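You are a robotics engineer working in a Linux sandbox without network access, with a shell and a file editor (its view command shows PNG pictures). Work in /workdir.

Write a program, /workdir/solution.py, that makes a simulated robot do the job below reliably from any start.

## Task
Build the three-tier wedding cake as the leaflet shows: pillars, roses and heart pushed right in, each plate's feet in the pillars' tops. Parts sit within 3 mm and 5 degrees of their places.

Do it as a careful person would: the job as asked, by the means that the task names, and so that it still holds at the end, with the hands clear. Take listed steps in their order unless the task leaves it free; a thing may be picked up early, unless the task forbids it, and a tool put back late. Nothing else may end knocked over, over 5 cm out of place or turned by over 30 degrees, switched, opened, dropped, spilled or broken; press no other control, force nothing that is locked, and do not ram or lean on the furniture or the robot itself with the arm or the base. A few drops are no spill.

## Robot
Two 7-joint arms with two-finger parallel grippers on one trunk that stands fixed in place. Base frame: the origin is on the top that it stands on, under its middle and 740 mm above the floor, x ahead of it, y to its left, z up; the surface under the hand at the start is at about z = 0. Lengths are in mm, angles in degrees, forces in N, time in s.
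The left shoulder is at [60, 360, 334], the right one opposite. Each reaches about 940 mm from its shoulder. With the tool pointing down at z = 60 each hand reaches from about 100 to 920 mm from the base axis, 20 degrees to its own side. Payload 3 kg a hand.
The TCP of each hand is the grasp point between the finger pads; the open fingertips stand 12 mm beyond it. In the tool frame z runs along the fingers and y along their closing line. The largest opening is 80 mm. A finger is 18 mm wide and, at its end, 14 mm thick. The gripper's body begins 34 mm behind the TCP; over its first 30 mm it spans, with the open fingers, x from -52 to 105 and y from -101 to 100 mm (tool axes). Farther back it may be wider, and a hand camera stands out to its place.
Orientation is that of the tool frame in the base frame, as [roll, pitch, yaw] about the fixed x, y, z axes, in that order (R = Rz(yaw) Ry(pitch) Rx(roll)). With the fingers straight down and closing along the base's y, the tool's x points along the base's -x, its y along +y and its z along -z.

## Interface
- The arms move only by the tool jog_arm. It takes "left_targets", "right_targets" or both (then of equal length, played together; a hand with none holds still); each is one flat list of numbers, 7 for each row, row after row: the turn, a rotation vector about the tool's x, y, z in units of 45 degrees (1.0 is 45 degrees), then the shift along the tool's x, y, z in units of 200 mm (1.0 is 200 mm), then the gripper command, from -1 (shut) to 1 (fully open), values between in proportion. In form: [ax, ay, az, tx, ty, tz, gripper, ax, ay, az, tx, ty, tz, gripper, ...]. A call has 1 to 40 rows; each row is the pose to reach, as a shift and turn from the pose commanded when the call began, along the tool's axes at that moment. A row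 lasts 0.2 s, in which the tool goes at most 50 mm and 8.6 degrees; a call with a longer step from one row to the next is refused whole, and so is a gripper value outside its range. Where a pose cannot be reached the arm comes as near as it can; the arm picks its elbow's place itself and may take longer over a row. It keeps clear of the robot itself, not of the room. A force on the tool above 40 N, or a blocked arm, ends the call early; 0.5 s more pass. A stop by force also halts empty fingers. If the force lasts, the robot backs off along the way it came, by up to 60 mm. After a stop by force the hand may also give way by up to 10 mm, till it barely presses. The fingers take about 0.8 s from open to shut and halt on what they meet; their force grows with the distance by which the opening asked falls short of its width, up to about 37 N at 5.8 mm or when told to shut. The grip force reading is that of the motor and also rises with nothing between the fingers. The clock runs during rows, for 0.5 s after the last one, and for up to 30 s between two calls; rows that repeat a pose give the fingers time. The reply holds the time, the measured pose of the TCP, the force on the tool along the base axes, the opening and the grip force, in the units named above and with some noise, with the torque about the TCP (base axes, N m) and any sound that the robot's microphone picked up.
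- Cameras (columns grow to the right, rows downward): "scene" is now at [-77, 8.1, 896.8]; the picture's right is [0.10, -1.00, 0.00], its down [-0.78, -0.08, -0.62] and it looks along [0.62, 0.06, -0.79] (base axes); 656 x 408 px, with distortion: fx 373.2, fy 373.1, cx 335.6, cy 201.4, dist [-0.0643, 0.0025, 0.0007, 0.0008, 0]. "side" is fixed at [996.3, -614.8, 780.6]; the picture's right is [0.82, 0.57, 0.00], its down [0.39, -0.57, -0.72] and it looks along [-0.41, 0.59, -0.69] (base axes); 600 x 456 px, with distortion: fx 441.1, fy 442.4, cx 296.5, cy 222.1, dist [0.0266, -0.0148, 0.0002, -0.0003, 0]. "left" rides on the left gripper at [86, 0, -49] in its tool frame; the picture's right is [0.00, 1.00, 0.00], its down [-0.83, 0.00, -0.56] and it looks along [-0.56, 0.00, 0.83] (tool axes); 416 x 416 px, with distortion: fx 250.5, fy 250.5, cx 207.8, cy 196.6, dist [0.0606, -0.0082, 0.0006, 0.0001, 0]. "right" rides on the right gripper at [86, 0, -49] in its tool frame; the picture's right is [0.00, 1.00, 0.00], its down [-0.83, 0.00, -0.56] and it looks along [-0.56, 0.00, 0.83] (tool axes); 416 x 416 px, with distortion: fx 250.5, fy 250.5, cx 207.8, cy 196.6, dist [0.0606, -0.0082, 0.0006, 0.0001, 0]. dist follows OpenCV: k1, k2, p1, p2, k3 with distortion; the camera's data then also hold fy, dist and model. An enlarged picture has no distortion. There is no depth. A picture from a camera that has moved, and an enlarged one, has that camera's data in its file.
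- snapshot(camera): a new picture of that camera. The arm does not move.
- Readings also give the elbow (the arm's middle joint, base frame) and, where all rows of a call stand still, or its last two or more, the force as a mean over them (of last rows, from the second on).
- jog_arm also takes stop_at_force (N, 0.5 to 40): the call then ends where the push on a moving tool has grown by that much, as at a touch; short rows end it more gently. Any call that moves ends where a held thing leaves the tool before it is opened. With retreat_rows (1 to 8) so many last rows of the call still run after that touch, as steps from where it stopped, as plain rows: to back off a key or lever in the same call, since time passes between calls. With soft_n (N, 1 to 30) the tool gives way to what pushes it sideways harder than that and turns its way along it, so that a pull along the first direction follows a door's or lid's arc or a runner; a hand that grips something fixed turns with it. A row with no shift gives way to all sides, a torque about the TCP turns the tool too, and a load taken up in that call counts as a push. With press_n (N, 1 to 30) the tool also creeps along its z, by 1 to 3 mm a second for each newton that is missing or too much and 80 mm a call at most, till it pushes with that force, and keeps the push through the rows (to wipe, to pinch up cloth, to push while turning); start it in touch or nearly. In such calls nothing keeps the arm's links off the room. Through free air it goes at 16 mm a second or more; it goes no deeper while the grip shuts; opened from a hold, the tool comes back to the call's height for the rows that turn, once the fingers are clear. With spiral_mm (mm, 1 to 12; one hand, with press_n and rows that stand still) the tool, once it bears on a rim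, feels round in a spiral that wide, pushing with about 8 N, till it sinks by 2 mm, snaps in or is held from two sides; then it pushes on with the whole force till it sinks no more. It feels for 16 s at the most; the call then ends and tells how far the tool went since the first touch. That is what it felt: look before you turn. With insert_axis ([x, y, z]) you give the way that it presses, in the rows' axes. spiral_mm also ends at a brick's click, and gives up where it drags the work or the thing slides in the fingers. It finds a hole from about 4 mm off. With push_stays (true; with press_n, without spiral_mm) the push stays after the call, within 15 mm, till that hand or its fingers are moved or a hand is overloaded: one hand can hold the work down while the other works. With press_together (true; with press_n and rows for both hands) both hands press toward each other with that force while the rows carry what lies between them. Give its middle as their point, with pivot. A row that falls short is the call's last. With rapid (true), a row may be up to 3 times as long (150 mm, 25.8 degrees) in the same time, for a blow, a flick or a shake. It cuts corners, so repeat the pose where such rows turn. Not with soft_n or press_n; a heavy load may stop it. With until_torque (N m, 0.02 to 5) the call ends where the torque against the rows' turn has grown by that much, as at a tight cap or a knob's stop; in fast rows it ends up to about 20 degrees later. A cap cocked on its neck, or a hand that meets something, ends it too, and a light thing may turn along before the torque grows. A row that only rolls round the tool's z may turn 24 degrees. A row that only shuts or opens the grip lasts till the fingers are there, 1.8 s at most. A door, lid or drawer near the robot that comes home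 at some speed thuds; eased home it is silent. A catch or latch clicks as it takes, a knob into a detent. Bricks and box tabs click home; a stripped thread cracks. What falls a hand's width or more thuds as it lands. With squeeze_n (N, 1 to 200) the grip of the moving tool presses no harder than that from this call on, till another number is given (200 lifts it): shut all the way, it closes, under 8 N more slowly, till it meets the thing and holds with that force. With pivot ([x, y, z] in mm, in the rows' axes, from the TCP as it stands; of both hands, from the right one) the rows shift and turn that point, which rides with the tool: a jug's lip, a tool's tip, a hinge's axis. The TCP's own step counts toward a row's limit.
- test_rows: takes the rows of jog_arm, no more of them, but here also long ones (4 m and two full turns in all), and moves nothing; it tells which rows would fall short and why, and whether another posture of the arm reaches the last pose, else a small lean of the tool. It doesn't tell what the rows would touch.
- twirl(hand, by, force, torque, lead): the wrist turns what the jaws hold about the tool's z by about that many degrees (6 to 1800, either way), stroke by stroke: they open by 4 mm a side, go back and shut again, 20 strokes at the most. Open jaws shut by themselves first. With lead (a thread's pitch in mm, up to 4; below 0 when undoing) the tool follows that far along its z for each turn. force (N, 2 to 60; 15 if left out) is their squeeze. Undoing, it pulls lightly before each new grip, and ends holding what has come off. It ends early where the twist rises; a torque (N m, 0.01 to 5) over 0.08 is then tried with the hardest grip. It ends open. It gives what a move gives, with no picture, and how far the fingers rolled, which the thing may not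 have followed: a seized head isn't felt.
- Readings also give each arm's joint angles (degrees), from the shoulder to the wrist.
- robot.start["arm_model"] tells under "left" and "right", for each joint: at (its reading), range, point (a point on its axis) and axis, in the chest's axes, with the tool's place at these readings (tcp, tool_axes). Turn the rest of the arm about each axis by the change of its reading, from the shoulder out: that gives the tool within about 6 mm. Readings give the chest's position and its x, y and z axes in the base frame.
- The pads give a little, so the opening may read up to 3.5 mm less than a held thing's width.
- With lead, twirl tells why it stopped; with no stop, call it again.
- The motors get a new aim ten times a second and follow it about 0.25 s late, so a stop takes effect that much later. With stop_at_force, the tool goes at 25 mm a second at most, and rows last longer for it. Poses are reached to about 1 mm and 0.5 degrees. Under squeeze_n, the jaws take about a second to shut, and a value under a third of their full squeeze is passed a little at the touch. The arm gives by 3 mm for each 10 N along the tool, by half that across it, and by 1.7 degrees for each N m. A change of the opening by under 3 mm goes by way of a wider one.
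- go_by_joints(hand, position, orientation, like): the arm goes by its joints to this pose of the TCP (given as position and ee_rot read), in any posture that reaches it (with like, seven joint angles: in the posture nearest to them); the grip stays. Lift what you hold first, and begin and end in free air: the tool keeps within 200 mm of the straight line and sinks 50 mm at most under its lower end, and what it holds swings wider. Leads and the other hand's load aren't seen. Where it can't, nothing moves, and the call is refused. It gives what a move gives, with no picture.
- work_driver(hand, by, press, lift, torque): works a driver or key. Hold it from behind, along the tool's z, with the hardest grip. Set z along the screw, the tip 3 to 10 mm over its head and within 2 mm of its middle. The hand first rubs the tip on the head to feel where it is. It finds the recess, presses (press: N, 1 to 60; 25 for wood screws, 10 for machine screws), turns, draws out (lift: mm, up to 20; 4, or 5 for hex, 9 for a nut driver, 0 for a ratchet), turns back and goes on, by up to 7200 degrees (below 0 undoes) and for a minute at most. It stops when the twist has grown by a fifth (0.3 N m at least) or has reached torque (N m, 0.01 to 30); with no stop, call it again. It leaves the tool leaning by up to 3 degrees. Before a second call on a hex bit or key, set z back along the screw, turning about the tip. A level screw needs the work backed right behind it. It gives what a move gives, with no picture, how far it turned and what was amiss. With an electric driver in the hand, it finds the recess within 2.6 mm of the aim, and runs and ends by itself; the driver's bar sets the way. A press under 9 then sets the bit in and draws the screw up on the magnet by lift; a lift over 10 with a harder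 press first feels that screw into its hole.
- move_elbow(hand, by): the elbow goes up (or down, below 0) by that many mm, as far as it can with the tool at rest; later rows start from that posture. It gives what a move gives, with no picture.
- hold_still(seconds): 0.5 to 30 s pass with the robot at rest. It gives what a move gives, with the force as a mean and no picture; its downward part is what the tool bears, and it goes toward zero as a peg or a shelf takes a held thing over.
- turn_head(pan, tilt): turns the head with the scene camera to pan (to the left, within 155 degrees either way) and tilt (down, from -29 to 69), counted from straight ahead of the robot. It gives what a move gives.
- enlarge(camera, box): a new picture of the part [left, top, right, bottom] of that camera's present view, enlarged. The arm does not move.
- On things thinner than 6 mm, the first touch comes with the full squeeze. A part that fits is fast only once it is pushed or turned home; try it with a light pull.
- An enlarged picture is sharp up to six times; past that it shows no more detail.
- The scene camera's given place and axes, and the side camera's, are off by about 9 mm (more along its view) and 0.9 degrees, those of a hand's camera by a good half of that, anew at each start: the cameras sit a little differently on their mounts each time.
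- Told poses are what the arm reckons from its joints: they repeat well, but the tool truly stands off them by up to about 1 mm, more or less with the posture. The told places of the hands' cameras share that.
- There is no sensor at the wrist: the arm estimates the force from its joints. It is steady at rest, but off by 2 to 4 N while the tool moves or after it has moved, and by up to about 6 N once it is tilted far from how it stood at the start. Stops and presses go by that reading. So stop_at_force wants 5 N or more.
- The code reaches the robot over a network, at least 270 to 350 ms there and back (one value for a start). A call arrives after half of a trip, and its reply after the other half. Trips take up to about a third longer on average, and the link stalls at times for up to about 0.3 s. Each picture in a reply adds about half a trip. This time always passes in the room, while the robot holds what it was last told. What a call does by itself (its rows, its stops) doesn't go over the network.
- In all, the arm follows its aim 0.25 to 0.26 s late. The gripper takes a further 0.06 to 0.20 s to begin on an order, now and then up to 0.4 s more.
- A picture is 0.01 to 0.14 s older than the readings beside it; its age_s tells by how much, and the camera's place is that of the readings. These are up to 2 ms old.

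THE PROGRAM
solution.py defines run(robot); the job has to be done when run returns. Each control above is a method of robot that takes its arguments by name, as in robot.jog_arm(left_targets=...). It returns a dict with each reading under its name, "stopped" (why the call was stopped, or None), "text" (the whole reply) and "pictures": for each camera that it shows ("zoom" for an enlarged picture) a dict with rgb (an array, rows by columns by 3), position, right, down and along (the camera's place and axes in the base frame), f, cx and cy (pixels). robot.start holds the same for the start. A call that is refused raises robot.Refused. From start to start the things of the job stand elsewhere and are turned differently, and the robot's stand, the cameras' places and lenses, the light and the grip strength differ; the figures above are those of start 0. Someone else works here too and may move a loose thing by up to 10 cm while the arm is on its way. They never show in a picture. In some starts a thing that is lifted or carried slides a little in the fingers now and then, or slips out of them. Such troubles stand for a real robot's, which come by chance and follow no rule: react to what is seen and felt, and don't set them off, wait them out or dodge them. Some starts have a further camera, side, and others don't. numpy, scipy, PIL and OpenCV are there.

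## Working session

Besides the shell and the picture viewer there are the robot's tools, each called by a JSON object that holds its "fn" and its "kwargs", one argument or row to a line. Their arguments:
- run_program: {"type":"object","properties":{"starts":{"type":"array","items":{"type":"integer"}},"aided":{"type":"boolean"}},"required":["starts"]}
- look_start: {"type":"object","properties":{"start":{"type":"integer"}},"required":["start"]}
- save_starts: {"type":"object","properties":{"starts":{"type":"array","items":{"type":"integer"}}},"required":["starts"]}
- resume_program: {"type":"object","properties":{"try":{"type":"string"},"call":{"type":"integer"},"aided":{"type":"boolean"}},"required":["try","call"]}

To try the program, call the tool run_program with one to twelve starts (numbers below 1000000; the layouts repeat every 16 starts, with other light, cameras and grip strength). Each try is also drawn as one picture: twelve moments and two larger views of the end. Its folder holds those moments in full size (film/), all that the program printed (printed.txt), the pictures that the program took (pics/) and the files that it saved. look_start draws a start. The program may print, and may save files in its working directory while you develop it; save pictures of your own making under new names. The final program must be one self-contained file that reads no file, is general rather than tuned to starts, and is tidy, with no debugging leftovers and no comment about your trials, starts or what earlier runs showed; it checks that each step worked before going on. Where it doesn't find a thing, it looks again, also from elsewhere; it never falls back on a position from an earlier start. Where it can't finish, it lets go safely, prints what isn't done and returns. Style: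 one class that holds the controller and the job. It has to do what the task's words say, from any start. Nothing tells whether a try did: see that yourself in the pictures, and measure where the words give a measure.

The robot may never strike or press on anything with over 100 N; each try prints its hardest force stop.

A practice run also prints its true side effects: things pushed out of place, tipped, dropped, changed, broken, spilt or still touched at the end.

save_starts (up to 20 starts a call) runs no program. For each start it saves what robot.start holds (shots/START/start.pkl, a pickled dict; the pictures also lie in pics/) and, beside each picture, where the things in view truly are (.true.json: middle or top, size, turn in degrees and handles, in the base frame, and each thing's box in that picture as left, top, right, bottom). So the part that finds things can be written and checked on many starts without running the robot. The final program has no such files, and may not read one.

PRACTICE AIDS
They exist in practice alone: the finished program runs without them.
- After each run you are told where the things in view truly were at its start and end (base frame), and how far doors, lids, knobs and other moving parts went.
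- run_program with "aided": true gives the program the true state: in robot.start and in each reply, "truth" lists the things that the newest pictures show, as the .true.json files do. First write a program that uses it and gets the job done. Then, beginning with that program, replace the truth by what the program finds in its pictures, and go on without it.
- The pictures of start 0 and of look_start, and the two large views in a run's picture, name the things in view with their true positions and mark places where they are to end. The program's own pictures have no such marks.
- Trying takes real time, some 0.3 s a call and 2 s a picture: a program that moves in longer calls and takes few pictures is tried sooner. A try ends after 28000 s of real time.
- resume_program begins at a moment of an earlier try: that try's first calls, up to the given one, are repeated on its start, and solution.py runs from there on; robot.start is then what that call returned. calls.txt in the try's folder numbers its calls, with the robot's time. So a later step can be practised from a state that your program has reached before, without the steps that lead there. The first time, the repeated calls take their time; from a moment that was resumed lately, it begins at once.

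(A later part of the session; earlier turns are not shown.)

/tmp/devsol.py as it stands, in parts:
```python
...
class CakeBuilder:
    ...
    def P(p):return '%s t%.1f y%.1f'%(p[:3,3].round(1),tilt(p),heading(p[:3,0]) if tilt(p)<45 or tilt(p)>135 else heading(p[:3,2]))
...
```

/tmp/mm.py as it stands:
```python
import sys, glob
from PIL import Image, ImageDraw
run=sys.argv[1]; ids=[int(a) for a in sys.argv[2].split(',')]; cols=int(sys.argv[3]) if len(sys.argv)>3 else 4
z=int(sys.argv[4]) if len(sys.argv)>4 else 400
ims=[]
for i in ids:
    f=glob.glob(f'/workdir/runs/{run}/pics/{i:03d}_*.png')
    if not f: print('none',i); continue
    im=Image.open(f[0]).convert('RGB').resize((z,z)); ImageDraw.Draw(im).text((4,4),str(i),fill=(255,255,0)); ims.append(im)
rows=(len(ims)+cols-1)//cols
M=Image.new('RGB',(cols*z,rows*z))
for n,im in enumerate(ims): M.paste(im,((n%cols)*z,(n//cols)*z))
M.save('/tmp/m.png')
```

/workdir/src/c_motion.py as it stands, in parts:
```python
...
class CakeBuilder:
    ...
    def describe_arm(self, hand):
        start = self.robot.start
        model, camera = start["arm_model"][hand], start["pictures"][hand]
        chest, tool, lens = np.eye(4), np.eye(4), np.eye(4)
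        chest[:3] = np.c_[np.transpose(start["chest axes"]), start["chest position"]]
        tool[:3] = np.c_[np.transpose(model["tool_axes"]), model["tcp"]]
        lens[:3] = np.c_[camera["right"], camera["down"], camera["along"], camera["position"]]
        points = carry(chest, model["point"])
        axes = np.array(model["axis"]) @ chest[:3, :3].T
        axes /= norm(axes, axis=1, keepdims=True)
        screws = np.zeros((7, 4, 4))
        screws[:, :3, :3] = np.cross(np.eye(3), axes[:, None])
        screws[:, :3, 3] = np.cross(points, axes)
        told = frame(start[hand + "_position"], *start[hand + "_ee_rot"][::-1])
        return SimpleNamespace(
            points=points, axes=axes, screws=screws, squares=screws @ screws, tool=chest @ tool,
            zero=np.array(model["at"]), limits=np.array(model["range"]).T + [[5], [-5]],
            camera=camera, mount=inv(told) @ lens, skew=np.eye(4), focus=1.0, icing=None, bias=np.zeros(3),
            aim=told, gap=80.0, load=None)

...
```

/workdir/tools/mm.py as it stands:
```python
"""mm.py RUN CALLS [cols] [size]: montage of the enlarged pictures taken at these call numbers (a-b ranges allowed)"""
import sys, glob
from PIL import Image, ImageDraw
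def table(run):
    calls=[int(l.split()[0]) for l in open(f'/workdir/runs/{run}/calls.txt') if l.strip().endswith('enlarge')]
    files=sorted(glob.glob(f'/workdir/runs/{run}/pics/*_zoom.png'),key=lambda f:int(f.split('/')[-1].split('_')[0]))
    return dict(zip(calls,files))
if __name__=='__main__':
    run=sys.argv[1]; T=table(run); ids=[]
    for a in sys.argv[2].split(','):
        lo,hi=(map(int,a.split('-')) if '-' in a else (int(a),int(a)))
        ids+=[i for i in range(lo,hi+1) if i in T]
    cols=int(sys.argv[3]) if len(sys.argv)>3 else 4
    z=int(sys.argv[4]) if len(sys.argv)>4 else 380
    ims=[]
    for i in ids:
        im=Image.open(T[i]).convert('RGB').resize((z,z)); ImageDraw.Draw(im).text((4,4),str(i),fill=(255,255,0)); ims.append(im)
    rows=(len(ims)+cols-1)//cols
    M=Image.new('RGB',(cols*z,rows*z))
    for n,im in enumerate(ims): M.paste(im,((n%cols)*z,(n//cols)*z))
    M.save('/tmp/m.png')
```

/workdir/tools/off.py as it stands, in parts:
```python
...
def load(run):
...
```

{"fn": "run_program", "kwargs": {
  "starts": [600004,600010,600003,600000,600006,600012]
}}

```text
start 600004: the program ran to its end; ended at 819 s after 394 calls; force stops 0; side effects: none; picture: runs/057_start600004/film.png
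truly, at the start (base frame, mm): middle cake tier middle [519.0, 349.0, 62.0], turned 124.0 degrees; top cake tier middle [579.0, -197.0, 57.0], turned 90.0 degrees; heart topper middle [701.0, 542.0, 60.0], turned 98.0 degrees; tall white pillar middle [738.0, -289.0, 13.0], turned 91.0 degrees; short gold pillar middle [787.0, -323.0, 37.0], turned 114.0 degrees; sugar rose middle [727.0, 351.0, 47.0], turned 98.0 degrees; tall white pillar middle [727.0, -162.0, 56.0], turned 103.0 degrees; short gold pillar middle [786.0, -149.0, 53.0], turned 103.0 degrees; sugar rose middle [718.0, 415.0, 47.0], turned 98.0 degrees; tall white pillar middle [713.0, -100.0, 56.0], turned 103.0 degrees; short gold pillar middle [772.0, -87.0, 53.0], turned 103.0 degrees; sugar rose middle [710.0, 478.0, 47.0], turned 98.0 degrees; bottom cake tier middle [615.0, 100.0, 44.0], turned 90.0 degrees; wedding cake leaflet middle [362.0, -259.0, 133.0], turned 91.0 degrees; wide wooden riser middle [519.0, 349.0, 18.0], turned 124.0 degrees; narrow wooden riser middle [579.0, -197.0, 18.0], turned 90.0 degrees
truly, at the end (base frame, mm): middle cake tier middle [615.0, 101.0, 174.0], turned 89.0 degrees; top cake tier middle [615.0, 101.0, 273.0], turned 89.0 degrees; heart topper middle [615.0, 101.0, 317.0], turned 90.0 degrees; tall white pillar middle [567.0, 101.0, 100.0], turned 120.0 degrees; short gold pillar middle [583.0, 101.0, 216.0], turned 114.0 degrees; sugar rose middle [576.0, 169.0, 91.0], turned 83.0 degrees; tall white pillar middle [639.0, 59.0, 100.0], turned 117.0 degrees; short gold pillar middle [631.0, 128.0, 216.0], turned 132.0 degrees; sugar rose middle [576.0, 32.0, 91.0], turned 53.0 degrees; tall white pillar middle [639.0, 142.0, 100.0], turned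 118.0 degrees; short gold pillar middle [630.0, 73.0, 216.0], turned 118.0 degrees; sugar rose middle [694.0, 101.0, 91.0], turned 62.0 degrees; wedding cake leaflet middle [362.0, -259.0, 133.0], turned 91.0 degrees
Setback: there is no room to take the tall pillar this way
The cake is built.

start 600010: the program ran to its end; ended at 989 s after 449 calls; force stops 0; side effects: none; picture: runs/057_start600010/film.png
truly, at the start (base frame, mm): middle cake tier middle [537.0, 271.0, 62.0], turned 93.0 degrees; top cake tier middle [581.0, -233.0, 57.0], turned 95.0 degrees; heart topper middle [753.0, 420.0, 60.0], turned 81.0 degrees; tall white pillar middle [730.0, -295.0, 56.0], turned 95.0 degrees; short gold pillar middle [790.0, -290.0, 53.0], turned 95.0 degrees; sugar rose middle [724.0, 230.0, 47.0], turned 81.0 degrees; tall white pillar middle [724.0, -232.0, 56.0], turned 95.0 degrees; short gold pillar middle [784.0, -227.0, 53.0], turned 95.0 degrees; sugar rose middle [734.0, 293.0, 47.0], turned 81.0 degrees; tall white pillar middle [667.0, -140.0, 13.0], turned -73.0 degrees; short gold pillar middle [731.0, -117.0, 37.0], turned 156.0 degrees; sugar rose middle [743.0, 356.0, 47.0], turned 81.0 degrees; wedding cake leaflet middle [354.0, -341.0, 133.0], turned 100.0 degrees; narrow wooden riser middle [581.0, -233.0, 18.0], turned 95.0 degrees; bottom cake tier middle [615.0, 50.0, 44.0], turned 90.0 degrees; wide wooden riser middle [537.0, 271.0, 18.0], turned 93.0 degrees
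truly, at the end (base frame, mm): middle cake tier middle [615.0, 51.0, 174.0], turned 89.0 degrees; top cake tier middle [616.0, 51.0, 273.0], turned 88.0 degrees; heart topper middle [615.0, 51.0, 317.0], turned 90.0 degrees; tall white pillar middle [639.0, 92.0, 100.0], turned 140.0 degrees; short gold pillar middle [632.0, 79.0, 216.0], turned 122.0 degrees; sugar rose middle [575.0, 118.0, 91.0], turned 67.0 degrees; tall white pillar middle [639.0, 9.0, 100.0], turned 125.0 degrees; short gold pillar middle [630.0, 23.0, 216.0], turned 124.0 degrees; sugar rose middle [575.0, -18.0, 91.0], turned 52.0 degrees; tall white pillar middle [567.0, 51.0, 100.0], turned 91.0 degrees; short gold pillar middle [584.0, 51.0, 216.0], turned -131.0 degrees; sugar rose middle [694.0, 50.0, 91.0], turned 67.0 degrees; wedding cake leaflet middle [354.0, -341.0, 133.0], turned 100.0 degrees
Setback: the tall pillar did not come up in the fingers
The cake is built.

start 600003: the program ran to its end; ended at 726 s after 362 calls; force stops 0; side effects: none; picture: runs/057_start600003/film.png
truly, at the start (base frame, mm): middle cake tier middle [506.0, 318.0, 62.0], turned 68.0 degrees; top cake tier middle [545.0, -232.0, 57.0], turned 62.0 degrees; heart topper middle [699.0, 470.0, 60.0], turned 92.0 degrees; tall white pillar middle [701.0, -292.0, 56.0], turned 107.0 degrees; short gold pillar middle [758.0, -275.0, 53.0], turned 107.0 degrees; sugar rose middle [707.0, 278.0, 47.0], turned 92.0 degrees; tall white pillar middle [683.0, -232.0, 56.0], turned 107.0 degrees; short gold pillar middle [740.0, -214.0, 53.0], turned 107.0 degrees; sugar rose middle [704.0, 342.0, 47.0], turned 92.0 degrees; tall white pillar middle [665.0, -171.0, 56.0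], turned 107.0 degrees; short gold pillar middle [692.0, -113.0, 37.0], turned 119.0 degrees; sugar rose middle [702.0, 406.0, 47.0], turned 92.0 degrees; wide wooden riser middle [506.0, 318.0, 18.0], turned 68.0 degrees; narrow wooden riser middle [545.0, -232.0, 18.0], turned 62.0 degrees; bottom cake tier middle [615.0, 50.0, 44.0], turned 90.0 degrees; wedding cake leaflet middle [347.0, -290.0, 133.0], turned 93.0 degrees
truly, at the end (base frame, mm): middle cake tier middle [615.0, 50.0, 174.0], turned 90.0 degrees; top cake tier middle [616.0, 51.0, 273.0], turned 90.0 degrees; heart topper middle [616.0, 51.0, 317.0], turned 91.0 degrees; tall white pillar middle [567.0, 49.0, 100.0], turned 136.0 degrees; short gold pillar middle [631.0, 78.0, 216.0], turned 136.0 degrees; sugar rose middle [694.0, 50.0, 91.0], turned 78.0 degrees; tall white pillar middle [639.0, 91.0, 100.0], turned 136.0 degrees; short gold pillar middle [631.0, 23.0, 216.0], turned 123.0 degrees; sugar rose middle [576.0, -19.0, 91.0], turned 46.0 degrees; tall white pillar middle [639.0, 9.0, 100.0], turned 121.0 degrees; short gold pillar middle [583.0, 50.0, 216.0], turned 179.0 degrees; sugar rose middle [575.0, 118.0, 91.0], turned 61.0 degrees; wedding cake leaflet middle [347.0, -290.0, 133.0], turned 93.0 degrees
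The cake is built.

start 600000: the program ran to its end; ended at 776 s after 391 calls; force stops 0; side effects: none; picture: runs/057_start600000/film.png
truly, at the start (base frame, mm): middle cake tier middle [502.0, 390.0, 62.0], turned 110.0 degrees; top cake tier middle [517.0, -131.0, 57.0], turned 102.0 degrees; heart topper middle [696.0, 487.0, 60.0], turned 92.0 degrees; tall white pillar middle [733.0, -332.0, 13.0], turned -105.0 degrees; short gold pillar middle [807.0, -311.0, 37.0], turned -36.0 degrees; sugar rose middle [701.0, 295.0, 47.0], turned 92.0 degrees; tall white pillar middle [722.0, -202.0, 56.0], turned 82.0 degrees; short gold pillar middle [782.0, -211.0, 53.0], turned 82.0 degrees; sugar rose middle [699.0, 359.0, 47.0], turned 92.0 degrees; tall white pillar middle [731.0, -140.0, 56.0], turned 82.0 degrees; short gold pillar middle [790.0, -148.0, 53.0], turned 82.0 degrees; sugar rose middle [697.0, 423.0, 47.0], turned 92.0 degrees; bottom cake tier middle [615.0, 100.0, 44.0], turned 90.0 degrees; narrow wooden riser middle [517.0, -131.0, 18.0], turned 102.0 degrees; wedding cake leaflet middle [293.0, -147.0, 133.0], turned 86.0 degrees; wide wooden riser middle [502.0, 390.0, 18.0], turned 110.0 degrees
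truly, at the end (base frame, mm): middle cake tier middle [615.0, 100.0, 174.0], turned 89.0 degrees; top cake tier middle [615.0, 100.0, 273.0], turned 89.0 degrees; heart topper middle [615.0, 100.0, 317.0], turned 90.0 degrees; tall white pillar middle [566.0, 100.0, 100.0], turned 0.0 degrees; short gold pillar middle [583.0, 100.0, 216.0], turned 8.0 degrees; sugar rose middle [576.0, 32.0, 91.0], turned 62.0 degrees; tall white pillar middle [639.0, 141.0, 100.0], turned 104.0 degrees; short gold pillar middle [632.0, 128.0, 216.0], turned 111.0 degrees; sugar rose middle [694.0, 100.0, 91.0], turned 76.0 degrees; tall white pillar middle [639.0, 59.0, 100.0], turned 97.0 degrees; short gold pillar middle [630.0, 72.0, 216.0], turned 97.0 degrees; sugar rose middle [576.0, 169.0, 91.0], turned 62.0 degrees
The cake is built.

start 600006: the program ran to its end; ended at 746 s after 358 calls; force stops 0; side effects: none; picture: runs/057_start600006/film.png
truly, at the start (base frame, mm): middle cake tier middle [533.0, 310.0, 62.0], turned 106.0 degrees; top cake tier middle [535.0, -223.0, 57.0], turned 86.0 degrees; heart topper middle [748.0, 473.0, 60.0], turned 94.0 degrees; tall white pillar middle [694.0, -311.0, 56.0], turned 105.0 degrees; short gold pillar middle [752.0, -295.0, 53.0], turned 105.0 degrees; sugar rose middle [763.0, 282.0, 47.0], turned 94.0 degrees; tall white pillar middle [678.0, -250.0, 56.0], turned 105.0 degrees; short gold pillar middle [736.0, -234.0, 53.0], turned 105.0 degrees; sugar rose middle [758.0, 346.0, 47.0], turned 94.0 degrees; tall white pillar middle [662.0, -189.0, 56.0], turned 105.0 degrees; short gold pillar middle [720.0, -173.0, 53.0], turned 105.0 degrees; sugar rose middle [753.0, 409.0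, 47.0], turned 94.0 degrees; bottom cake tier middle [615.0, 50.0, 44.0], turned 90.0 degrees; wide wooden riser middle [533.0, 310.0, 18.0], turned 106.0 degrees; wedding cake leaflet middle [295.0, -197.0, 133.0], turned 99.0 degrees; narrow wooden riser middle [535.0, -223.0, 18.0], turned 86.0 degrees
truly, at the end (base frame, mm): middle cake tier middle [615.0, 50.0, 174.0], turned 91.0 degrees; top cake tier middle [615.0, 50.0, 273.0], turned 91.0 degrees; heart topper middle [615.0, 50.0, 317.0], turned 90.0 degrees; tall white pillar middle [639.0, 9.0, 100.0], turned 135.0 degrees; short gold pillar middle [630.0, 78.0, 216.0], turned 136.0 degrees; sugar rose middle [576.0, -18.0, 91.0], turned 65.0 degrees; tall white pillar middle [639.0, 92.0, 100.0], turned 135.0 degrees; short gold pillar middle [631.0, 23.0, 216.0], turned 122.0 degrees; sugar rose middle [694.0, 50.0, 91.0], turned 80.0 degrees; tall white pillar middle [567.0, 50.0, 100.0], turned 119.0 degrees; short gold pillar middle [583.0, 49.0, 216.0], turned 92.0 degrees; sugar rose middle [576.0, 118.0, 91.0], turned 64.0 degrees
The cake is built.

start 600012: the program ran to its end; ended at 742 s after 360 calls; force stops 0; side effects: none; picture: runs/057_start600012/film.png
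truly, at the start (base frame, mm): middle cake tier middle [521.0, 244.0, 62.0], turned 89.0 degrees; top cake tier middle [577.0, -229.0, 57.0], turned 105.0 degrees; heart topper middle [736.0, 381.0, 60.0], turned 103.0 degrees; tall white pillar middle [689.0, -335.0, 56.0], turned 87.0 degrees; short gold pillar middle [720.0, -384.0, 37.0], turned -70.0 degrees; sugar rose middle [779.0, 194.0, 47.0], turned 103.0 degrees; tall white pillar middle [693.0, -272.0, 56.0], turned 87.0 degrees; short gold pillar middle [753.0, -275.0, 53.0], turned 87.0 degrees; sugar rose middle [765.0, 256.0, 47.0], turned 103.0 degrees; tall white pillar middle [697.0, -209.0, 56.0], turned 87.0 degrees; short gold pillar middle [757.0, -212.0, 53.0], turned 87.0 degrees; sugar rose middle [750.0, 318.0, 47.0], turned 103.0 degrees; bottom cake tier middle [615.0, 0.0, 44.0], turned 90.0 degrees; wedding cake leaflet middle [345.0, -254.0, 133.0], turned 96.0 degrees; narrow wooden riser middle [577.0, -229.0, 18.0], turned 105.0 degrees; pillar block middle [723.0, -273.0, 22.0], turned 87.0 degrees
truly, at the end (base frame, mm): middle cake tier middle [615.0, 0.0, 174.0], turned 91.0 degrees; top cake tier middle [615.0, 0.0, 273.0], turned 91.0 degrees; heart topper middle [615.0, 0.0, 317.0], turned 90.0 degrees; tall white pillar middle [639.0, -41.0, 100.0], turned 117.0 degrees; short gold pillar middle [583.0, -1.0, 216.0], turned 6.0 degrees; sugar rose middle [576.0, -69.0, 91.0], turned 73.0 degrees; tall white pillar middle [639.0, 42.0, 100.0], turned 117.0 degrees; short gold pillar middle [630.0, 27.0, 216.0], turned 118.0 degrees; sugar rose middle [576.0, 69.0, 91.0], turned 73.0 degrees; tall white pillar middle [567.0, 0.0, 100.0], turned 103.0 degrees; short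 gold pillar middle [631.0, -28.0, 216.0], turned 103.0 degrees; sugar rose middle [693.0, 0.0, 91.0], turned 88.0 degrees; wedding cake leaflet middle [345.0, -254.0, 133.0], turned 96.0 degrees
The cake is built.
```

```bash
cd /workdir; PYTHONPATH=$PYTHONPATH:tools python3 - <<'E'
from lg import *
import json
from mm import table
run='057_start600010'
for c,p in table(run).items():
    J=json.load(open(p.replace('.png','.json')));P,a=np.array(J['position']),np.array(J['along'])
    if 50<c<130:print(c,P.round(),(P+a*(P[2]-13)/-a[2]).round(),round(J['f']))
E
sed -n 55,110p runs/057_start600010/calls.txt | tr '\n' ';'
```

```text
51 [ 510. -360.  483.] [ 406. -170.   13.] 259
53 [ 784. -212.  280.] [ 725. -104.   13.] 477
55 [ 646. -213.  270.] [ 744. -103.   13.] 477
57 [ 607. -233.  253.] [ 663. -138.   13.] 477
60 [ 536. -115.  242.] [ 664. -140.   13.] 475
74 [ 506. -214.  253.] [ 603. -159.   13.] 475
77 [503. -77. 243.] [ 603. -160.   13.] 475
92 [ 521. -201.  252.] [ 618. -145.   13.] 475
95 [517. -66. 244.] [ 618. -147.   13.] 475
98 [722. 438. 235.] [761. 292.  13.] 864
100 [721. 438. 160.] [747. 342.  13.] 604
110 [694. 136. 206.] [694.   5.  13.] 442
111 [315.  53. 229.] [900.  50.  13.] 1305
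113 [694. 135. 191.] [694.  14.  13.] 476
114 [315.  53. 229.] [900.  50.  13.] 1513
118 [693. 134. 221.] [693.  -3.  13.] 843
119 [315.  53. 229.] [900.  50.  13.] 1513
122 [711. 374. 235.] [750. 228.  13.] 864
124 [712. 374. 160.] [738. 278.  13.] 601
55 108.2 s enlarge;56 112.6 s jog_arm;57 113.0 s enlarge;58 116.3 s jog_arm;59 117.6 s jog_arm;60 117.9 s enlarge;61 137.9 s jog_arm;62 139.6 s jog_arm;63 140.8 s jog_arm;64 143.1 s jog_arm;65 148.3 s jog_arm;66 150.4 s jog_arm;67 152.7 s jog_arm;68 154.4 s jog_arm;69 155.8 s jog_arm;70 158.1 s jog_arm;71 163.4 s jog_arm;72 165.4 s jog_arm;73 168.7 s jog_arm;74 169.0 s enlarge;75 172.2 s jog_arm;76 173.4 s jog_arm;77 173.8 s enlarge;78 194.2 s jog_arm;79 195.9 s jog_arm;80 197.1 s jog_arm;81 199.4 s jog_arm;82 203.0 s jog_arm;83 205.1 s jog_arm;84 207.4 s jog_arm;85 209.0 s jog_arm;86 210.2 s jog_arm;87 212.5 s jog_arm;88 216.2 s jog_arm;89 218.3 s jog_arm;90 219.6 s hold_still;91 222.7 s jog_arm;92 223.1 s enlarge;93 226.2 s jog_arm;94 227.4 s jog_arm;95 227.8 s enlarge;96 236.2 s jog_arm;97 237.5 s jog_arm;98 237.8 s enlarge;99 239.5 s jog_arm;100 239.9 s enlarge;101 241.5 s jog_arm;102 243.5 s jog_arm;103 245.9 s jog_arm;104 247.2 s hold_still;105 250.1 s jog_arm;106 253.6 s jog_arm;107 257.5 s jog_arm;108 259.3 s go_by_joints;109 260.5 s jog_arm;110 260.8 s enlarge;
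```

```bash
cd /workdir && PYTHONPATH=$PYTHONPATH:tools python3 - <<'E'
from lg import *
import json
from mm import table
run='057_start600010'
for c,p in table(run).items():
    J=json.load(open(p.replace('.png','.json')));P,a=np.array(J['position']),np.array(J['along'])
    if 210<c<285:print(c,P.round(),(P+a*(P[2]-13)/-a[2]).round(),round(J['f']))
E
sed -n 220,275p runs/057_start600010/calls.txt | tr '\n' ';'; python3 tools/mm.py 057_start600010 215-275 5 340
```

```text
211 [781. 254. 238.] [ 569. -114.   13.] 1214
214 [ 585. -190.  223.] [ 588. -136.   13.] 565
216 [ 586. -190.  148.] [ 587. -156.   13.] 375
230 [ 714. -496.  251.] [ 619. -438.   13.] 473
233 [ 594. -566.  241.] [ 621. -438.   13.] 475
236 [ 602. -584.  131.] [ 659. -341.   13.] 482
238 [ 600. -582.   56.] [ 621. -494.   13.] 394
248 [539. -73. 328.] [644. 108.  13.] 438
251 [704. 159. 316.] [575.  -1.  13.] 438
254 [ 626. -188.  483.] [ 630. -187.   13.] 259
255 [ 626. -188.  483.] [ 630. -187.   13.] 1136
258 [ 540. -496.  253.] [ 636. -443.   13.] 477
261 [ 574. -329.  242.] [ 636. -444.   13.] 477
264 [ 642. -411.  206.] [ 629. -468.   13.] 516
266 [ 643. -412.  130.] [ 634. -447.   13.] 323
276 [494.  32. 116.] [210. -44.  13.] 259
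277 [493. 324. 238.] [604. -86.  13.] 749
279 [494.  32. 102.] [232. -40.  13.] 259
280 [492. 324. 238.] [604. -86.  13.] 831
284 [438.  16.  74.] [250. -35.  13.] 513
220 462.0 s hold_still;221 465.4 s jog_arm;222 470.5 s jog_arm;223 471.9 s jog_arm;224 473.3 s jog_arm;225 475.8 s jog_arm;226 477.2 s jog_arm;227 479.0 s jog_arm;228 481.4 s jog_arm;229 482.7 s jog_arm;230 483.0 s enlarge;231 488.0 s jog_arm;232 489.2 s jog_arm;233 489.6 s enlarge;234 495.3 s jog_arm;235 496.7 s jog_arm;236 497.0 s enlarge;237 498.7 s jog_arm;238 499.1 s enlarge;239 500.8 s jog_arm;240 503.1 s jog_arm;241 506.1 s jog_arm;242 507.5 s hold_still;243 509.8 s jog_arm;244 511.1 s hold_still;245 512.4 s jog_arm;246 513.7 s jog_arm;247 518.4 s jog_arm;248 518.7 s enlarge;249 524.0 s jog_arm;250 526.5 s jog_arm;251 526.8 s enlarge;252 534.8 s jog_arm;253 541.5 s jog_arm;254 541.9 s enlarge;255 545.6 s enlarge;256 550.3 s jog_arm;257 551.6 s jog_arm;258 551.9 s enlarge;259 555.9 s jog_arm;260 557.1 s jog_arm;261 557.5 s enlarge;262 564.0 s jog_arm;263 565.4 s jog_arm;264 565.8 s enlarge;265 567.5 s jog_arm;266 567.8 s enlarge;267 569.3 s jog_arm;268 571.6 s jog_arm;269 574.6 s jog_arm;270 575.9 s hold_still;271 579.4 s jog_arm;272 583.9 s jog_arm;273 593.2 s jog_arm;274 601.2 s jog_arm;275 602.4 s jog_arm;
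```

View /tmp/m.png

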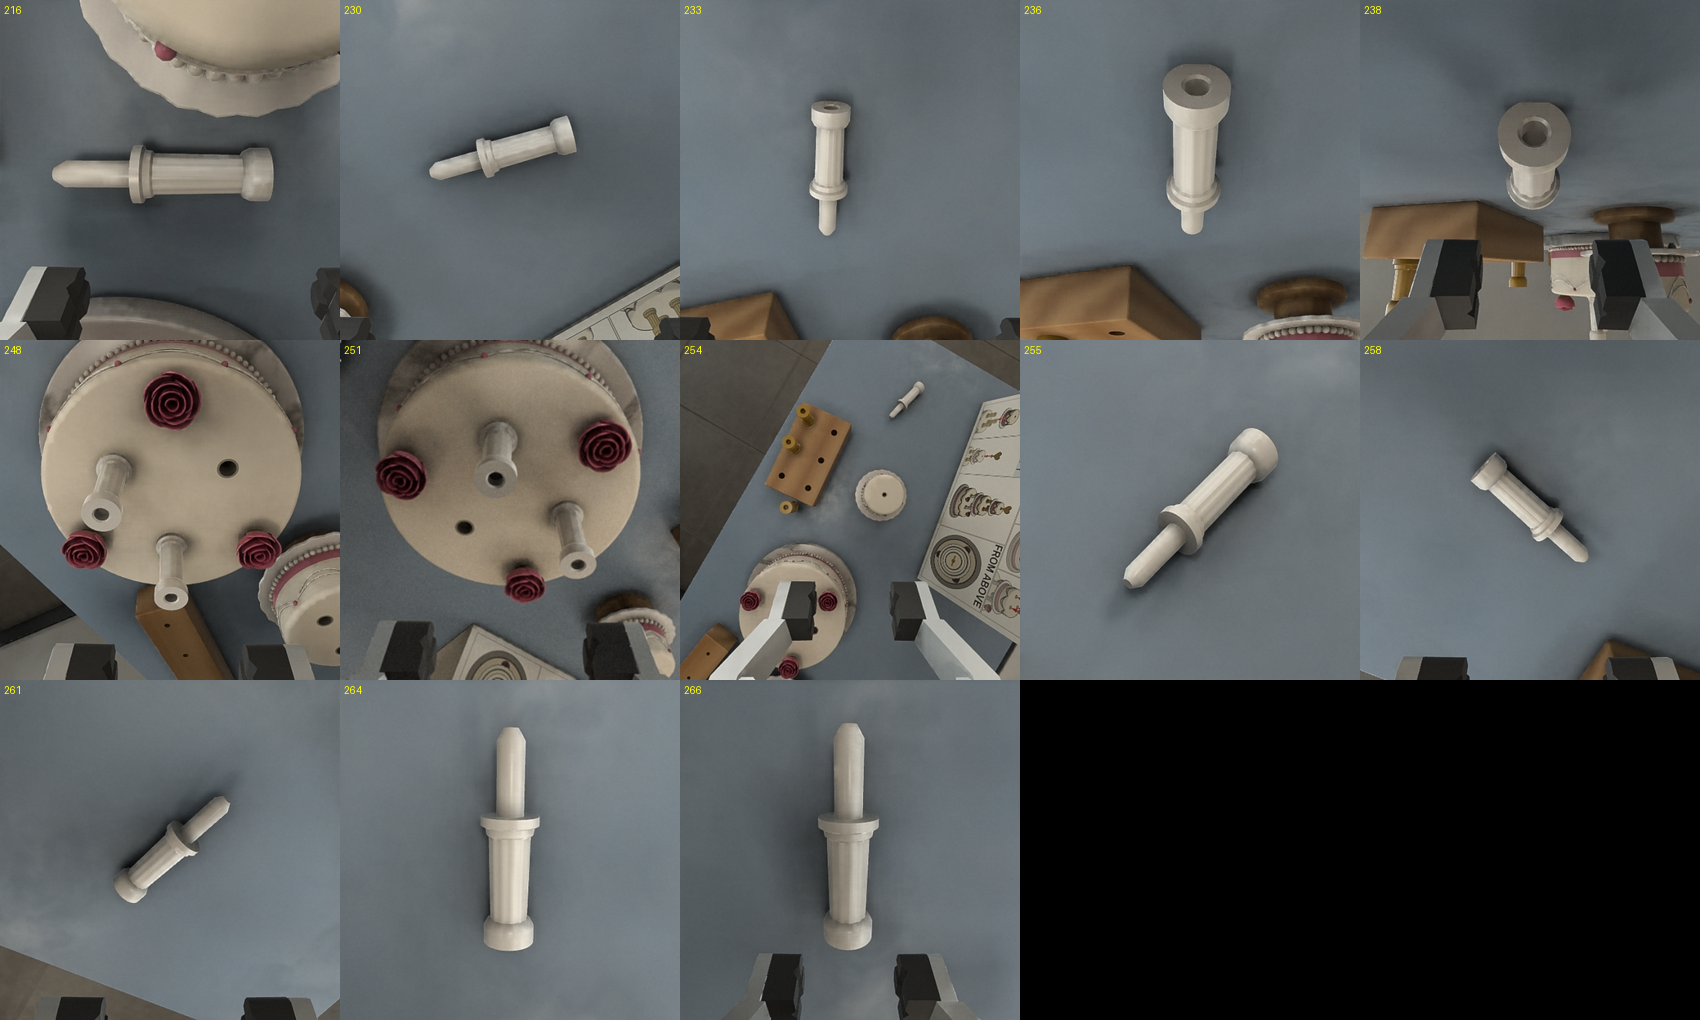

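{"fn": "run_program", "kwargs": {
  "starts": [600001,600007,600011,600013]
}}

```text
start 600001: the program ran to its end; ended at 698 s after 361 calls; force stops 0; side effects: none; picture: runs/058_start600001/film.png
truly, at the start (base frame, mm): middle cake tier middle [520.0, 293.0, 62.0], turned 89.0 degrees; top cake tier middle [547.0, -233.0, 57.0], turned 123.0 degrees; heart topper middle [768.0, 461.0, 60.0], turned 96.0 degrees; tall white pillar middle [687.0, -266.0, 56.0], turned 89.0 degrees; short gold pillar middle [747.0, -267.0, 53.0], turned 89.0 degrees; sugar rose middle [786.0, 270.0, 47.0], turned 96.0 degrees; tall white pillar middle [689.0, -203.0, 56.0], turned 89.0 degrees; short gold pillar middle [749.0, -204.0, 53.0], turned 89.0 degrees; sugar rose middle [780.0, 334.0, 47.0], turned 96.0 degrees; tall white pillar middle [690.0, -140.0, 56.0], turned 89.0 degrees; short gold pillar middle [750.0, -141.0, 53.0], turned 89.0 degrees; sugar rose middle [774.0, 398.0, 47.0], turned 96.0 degrees; bottom cake tier middle [615.0, 50.0, 44.0], turned 90.0 degrees; narrow wooden riser middle [547.0, -233.0, 18.0], turned 123.0 degrees; pillar block middle [719.0, -204.0, 22.0], turned 89.0 degrees; wedding cake leaflet middle [341.0, -340.0, 133.0], turned 87.0 degrees
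truly, at the end (base frame, mm): middle cake tier middle [614.0, 51.0, 174.0], turned 91.0 degrees; top cake tier middle [614.0, 51.0, 273.0], turned 90.0 degrees; heart topper middle [614.0, 51.0, 317.0], turned 90.0 degrees; tall white pillar middle [638.0, 92.0, 100.0], turned 119.0 degrees; short gold pillar middle [630.0, 79.0, 216.0], turned 105.0 degrees; sugar rose middle [575.0, -18.0, 91.0], turned 66.0 degrees; tall white pillar middle [639.0, 9.0, 100.0], turned 104.0 degrees; short gold pillar middle [582.0, 51.0, 216.0], turned 90.0 degrees; sugar rose middle [694.0, 50.0, 91.0], turned 80.0 degrees; tall white pillar middle [567.0, 51.0, 100.0], turned 103.0 degrees; short gold pillar middle [631.0, 24.0, 216.0], turned 105.0 degrees; sugar rose middle [575.0, 119.0, 91.0], turned 66.0 degrees; wedding cake leaflet middle [341.0, -340.0, 133.0], turned 87.0 degrees
Setback: the top tier's feet are not over the pillars
The cake is built.

start 600007: the program ran to its end; ended at 711 s after 357 calls; force stops 0; side effects: none; picture: runs/058_start600007/film.png
truly, at the start (base frame, mm): middle cake tier middle [485.0, 344.0, 62.0], turned 117.0 degrees; top cake tier middle [562.0, -177.0, 57.0], turned 74.0 degrees; heart topper middle [717.0, 446.0, 60.0], turned 109.0 degrees; tall white pillar middle [730.0, -338.0, 56.0], turned 104.0 degrees; short gold pillar middle [788.0, -323.0, 53.0], turned 104.0 degrees; sugar rose middle [779.0, 264.0, 47.0], turned 109.0 degrees; tall white pillar middle [715.0, -277.0, 56.0], turned 104.0 degrees; short gold pillar middle [773.0, -262.0, 53.0], turned 104.0 degrees; sugar rose middle [759.0, 325.0, 47.0], turned 109.0 degrees; tall white pillar middle [699.0, -216.0, 56.0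], turned 104.0 degrees; short gold pillar middle [735.0, -102.0, 37.0], turned -166.0 degrees; sugar rose middle [738.0, 385.0, 47.0], turned 109.0 degrees; bottom cake tier middle [615.0, 50.0, 44.0], turned 90.0 degrees; wedding cake leaflet middle [319.0, -296.0, 133.0], turned 90.0 degrees; narrow wooden riser middle [562.0, -177.0, 18.0], turned 74.0 degrees; wide wooden riser middle [485.0, 344.0, 18.0], turned 117.0 degrees
truly, at the end (base frame, mm): middle cake tier middle [615.0, 50.0, 174.0], turned 91.0 degrees; top cake tier middle [615.0, 50.0, 273.0], turned 90.0 degrees; heart topper middle [615.0, 50.0, 317.0], turned 90.0 degrees; tall white pillar middle [567.0, 50.0, 100.0], turned 149.0 degrees; short gold pillar middle [631.0, 78.0, 216.0], turned 133.0 degrees; sugar rose middle [576.0, 118.0, 91.0], turned 94.0 degrees; tall white pillar middle [639.0, 92.0, 100.0], turned 134.0 degrees; short gold pillar middle [631.0, 22.0, 216.0], turned 117.0 degrees; sugar rose middle [575.0, -19.0, 91.0], turned 78.0 degrees; tall white pillar middle [640.0, 9.0, 100.0], turned 119.0 degrees; short gold pillar middle [584.0, 50.0, 216.0], turned -138.0 degrees; sugar rose middle [694.0, 50.0, 91.0], turned 93.0 degrees; wedding cake leaflet middle [319.0, -296.0, 133.0], turned 90.0 degrees
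The cake is built.

start 600011: the program ran to its end; ended at 698 s after 354 calls; force stops 0; side effects: none; picture: runs/058_start600011/film.png
truly, at the start (base frame, mm): middle cake tier middle [516.0, 309.0, 62.0], turned 68.0 degrees; top cake tier middle [560.0, -247.0, 57.0], turned 82.0 degrees; heart topper middle [755.0, 444.0, 60.0], turned 83.0 degrees; tall white pillar middle [662.0, -324.0, 56.0], turned 90.0 degrees; short gold pillar middle [722.0, -324.0, 53.0], turned 90.0 degrees; sugar rose middle [733.0, 254.0, 47.0], turned 83.0 degrees; tall white pillar middle [662.0, -261.0, 56.0], turned 90.0 degrees; short gold pillar middle [722.0, -261.0, 53.0], turned 90.0 degrees; sugar rose middle [740.0, 317.0, 47.0], turned 83.0 degrees; tall white pillar middle [662.0, -198.0, 56.0], turned 90.0 degrees; short gold pillar middle [722.0, -198.0, 53.0], turned 90.0 degrees; sugar rose middle [747.0, 381.0, 47.0], turned 83.0 degrees; wedding cake leaflet middle [308.0, -213.0, 133.0], turned 101.0 degrees; narrow wooden riser middle [560.0, -247.0, 18.0], turned 82.0 degrees; pillar block middle [692.0, -261.0, 22.0], turned 90.0 degrees; bottom cake tier middle [615.0, 50.0, 44.0], turned 90.0 degrees
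truly, at the end (base frame, mm): middle cake tier middle [615.0, 51.0, 174.0], turned 91.0 degrees; top cake tier middle [615.0, 50.0, 273.0], turned 91.0 degrees; heart topper middle [615.0, 50.0, 317.0], turned 89.0 degrees; tall white pillar middle [639.0, 9.0, 100.0], turned 120.0 degrees; short gold pillar middle [630.0, 79.0, 216.0], turned 121.0 degrees; sugar rose middle [694.0, 50.0, 91.0], turned 69.0 degrees; tall white pillar middle [638.0, 92.0, 100.0], turned 120.0 degrees; short gold pillar middle [631.0, 23.0, 216.0], turned 106.0 degrees; sugar rose middle [575.0, 119.0, 91.0], turned 68.0 degrees; tall white pillar middle [567.0, 50.0, 100.0], turned 104.0 degrees; short gold pillar middle [583.0, 49.0, 216.0], turned 90.0 degrees; sugar rose middle [576.0, -19.0, 91.0], turned 39.0 degrees
The cake is built.

start 600013: the program ran to its end; ended at 709 s after 355 calls; force stops 0; side effects: none; picture: runs/058_start600013/film.png
truly, at the start (base frame, mm): middle cake tier middle [458.0, 263.0, 62.0], turned 60.0 degrees; top cake tier middle [575.0, -278.0, 57.0], turned 100.0 degrees; heart topper middle [732.0, 401.0, 60.0], turned 90.0 degrees; tall white pillar middle [699.0, -313.0, 56.0], turned 73.0 degrees; short gold pillar middle [757.0, -330.0, 53.0], turned 73.0 degrees; sugar rose middle [732.0, 209.0, 47.0], turned 90.0 degrees; tall white pillar middle [718.0, -252.0, 56.0], turned 73.0 degrees; short gold pillar middle [775.0, -270.0, 53.0], turned 73.0 degrees; sugar rose middle [732.0, 273.0, 47.0], turned 90.0 degrees; tall white pillar middle [736.0, -192.0, 56.0], turned 73.0 degrees; short gold pillar middle [793.0, -210.0, 53.0], turned 73.0 degrees; sugar rose middle [732.0, 337.0, 47.0],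 turned 90.0 degrees; flower block middle [732.0, 305.0, 22.0], turned 90.0 degrees; bottom cake tier middle [615.0, 0.0, 44.0], turned 90.0 degrees; wedding cake leaflet middle [335.0, -253.0, 133.0], turned 100.0 degrees; narrow wooden riser middle [575.0, -278.0, 18.0], turned 100.0 degrees
truly, at the end (base frame, mm): middle cake tier middle [615.0, 0.0, 174.0], turned 89.0 degrees; top cake tier middle [615.0, 0.0, 273.0], turned 88.0 degrees; heart topper middle [616.0, 0.0, 317.0], turned 91.0 degrees; tall white pillar middle [639.0, 41.0, 100.0], turned 103.0 degrees; short gold pillar middle [632.0, 27.0, 216.0], turned 101.0 degrees; sugar rose middle [576.0, 68.0, 91.0], turned 75.0 degrees; tall white pillar middle [639.0, -42.0, 100.0], turned 94.0 degrees; short gold pillar middle [630.0, -27.0, 216.0], turned 102.0 degrees; sugar rose middle [576.0, -68.0, 91.0], turned 60.0 degrees; tall white pillar middle [567.0, 1.0, 100.0], turned 104.0 degrees; short gold pillar middle [583.0, 1.0, 216.0], turned 57.0 degrees; sugar rose middle [694.0, 0.0, 91.0], turned 75.0 degrees; wedding cake leaflet middle [335.0, -253.0, 133.0], turned 100.0 degrees
The cake is built.
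```

```bash
cd /workdir; cmp solution.py keep/final_v6.py && cmp solution.py runs/058_start600013/solution.py && echo identical; grep -nE "truth|open\(|pickle|imwrite|\.save|DEV|TODO" solution.py; grep -n "^class \|^import\|^from\|print(" solution.py; grep -n "#" solution.py | grep -v -- "-----"
```

```text
identical
7:from itertools import combinations, islice, product
8:from types import SimpleNamespace
10:import cv2
11:import numpy as np
12:from scipy.optimize import least_squares
13:from scipy.spatial.transform import Rotation
280:class Setback(Exception):
284:class CakeBuilder:
1786:                print(f"Setback: {trouble}")
1800:                print(f"The {hand} hand is not clear: {trouble}")
1815:            print(f"Giving up: {trouble}")
1818:        print("Not done: " + ", ".join(undone) if undone else "The cake is built.")
130:# The gripper in its tool frame: palm, housing, side box, camera, flange and its handle, and one finger.
137:# Spheres round the forearm: distance back from the wrist, offset to the inner side, radius.
267:HOVER = 25  # how high over its place a thing is first looked at
268:CRADLE_GAP = 60  # the opening of the fingers that hold the middle tier's plate between their sides
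269:CLEAR, SNUG = 10, -8  # how far off its rim those fingers stand before and while they hold it
270:LEANS = 30, 27, 24.5, 22, 19  # how far they lean from the vertical, to bear it from below
271:RIBBON = -44  # the height of the middle of the ribbon round the middle tier
272:# Where to look for things: hand, point, slants, range and directions of view; first the whole table, then closer.
```

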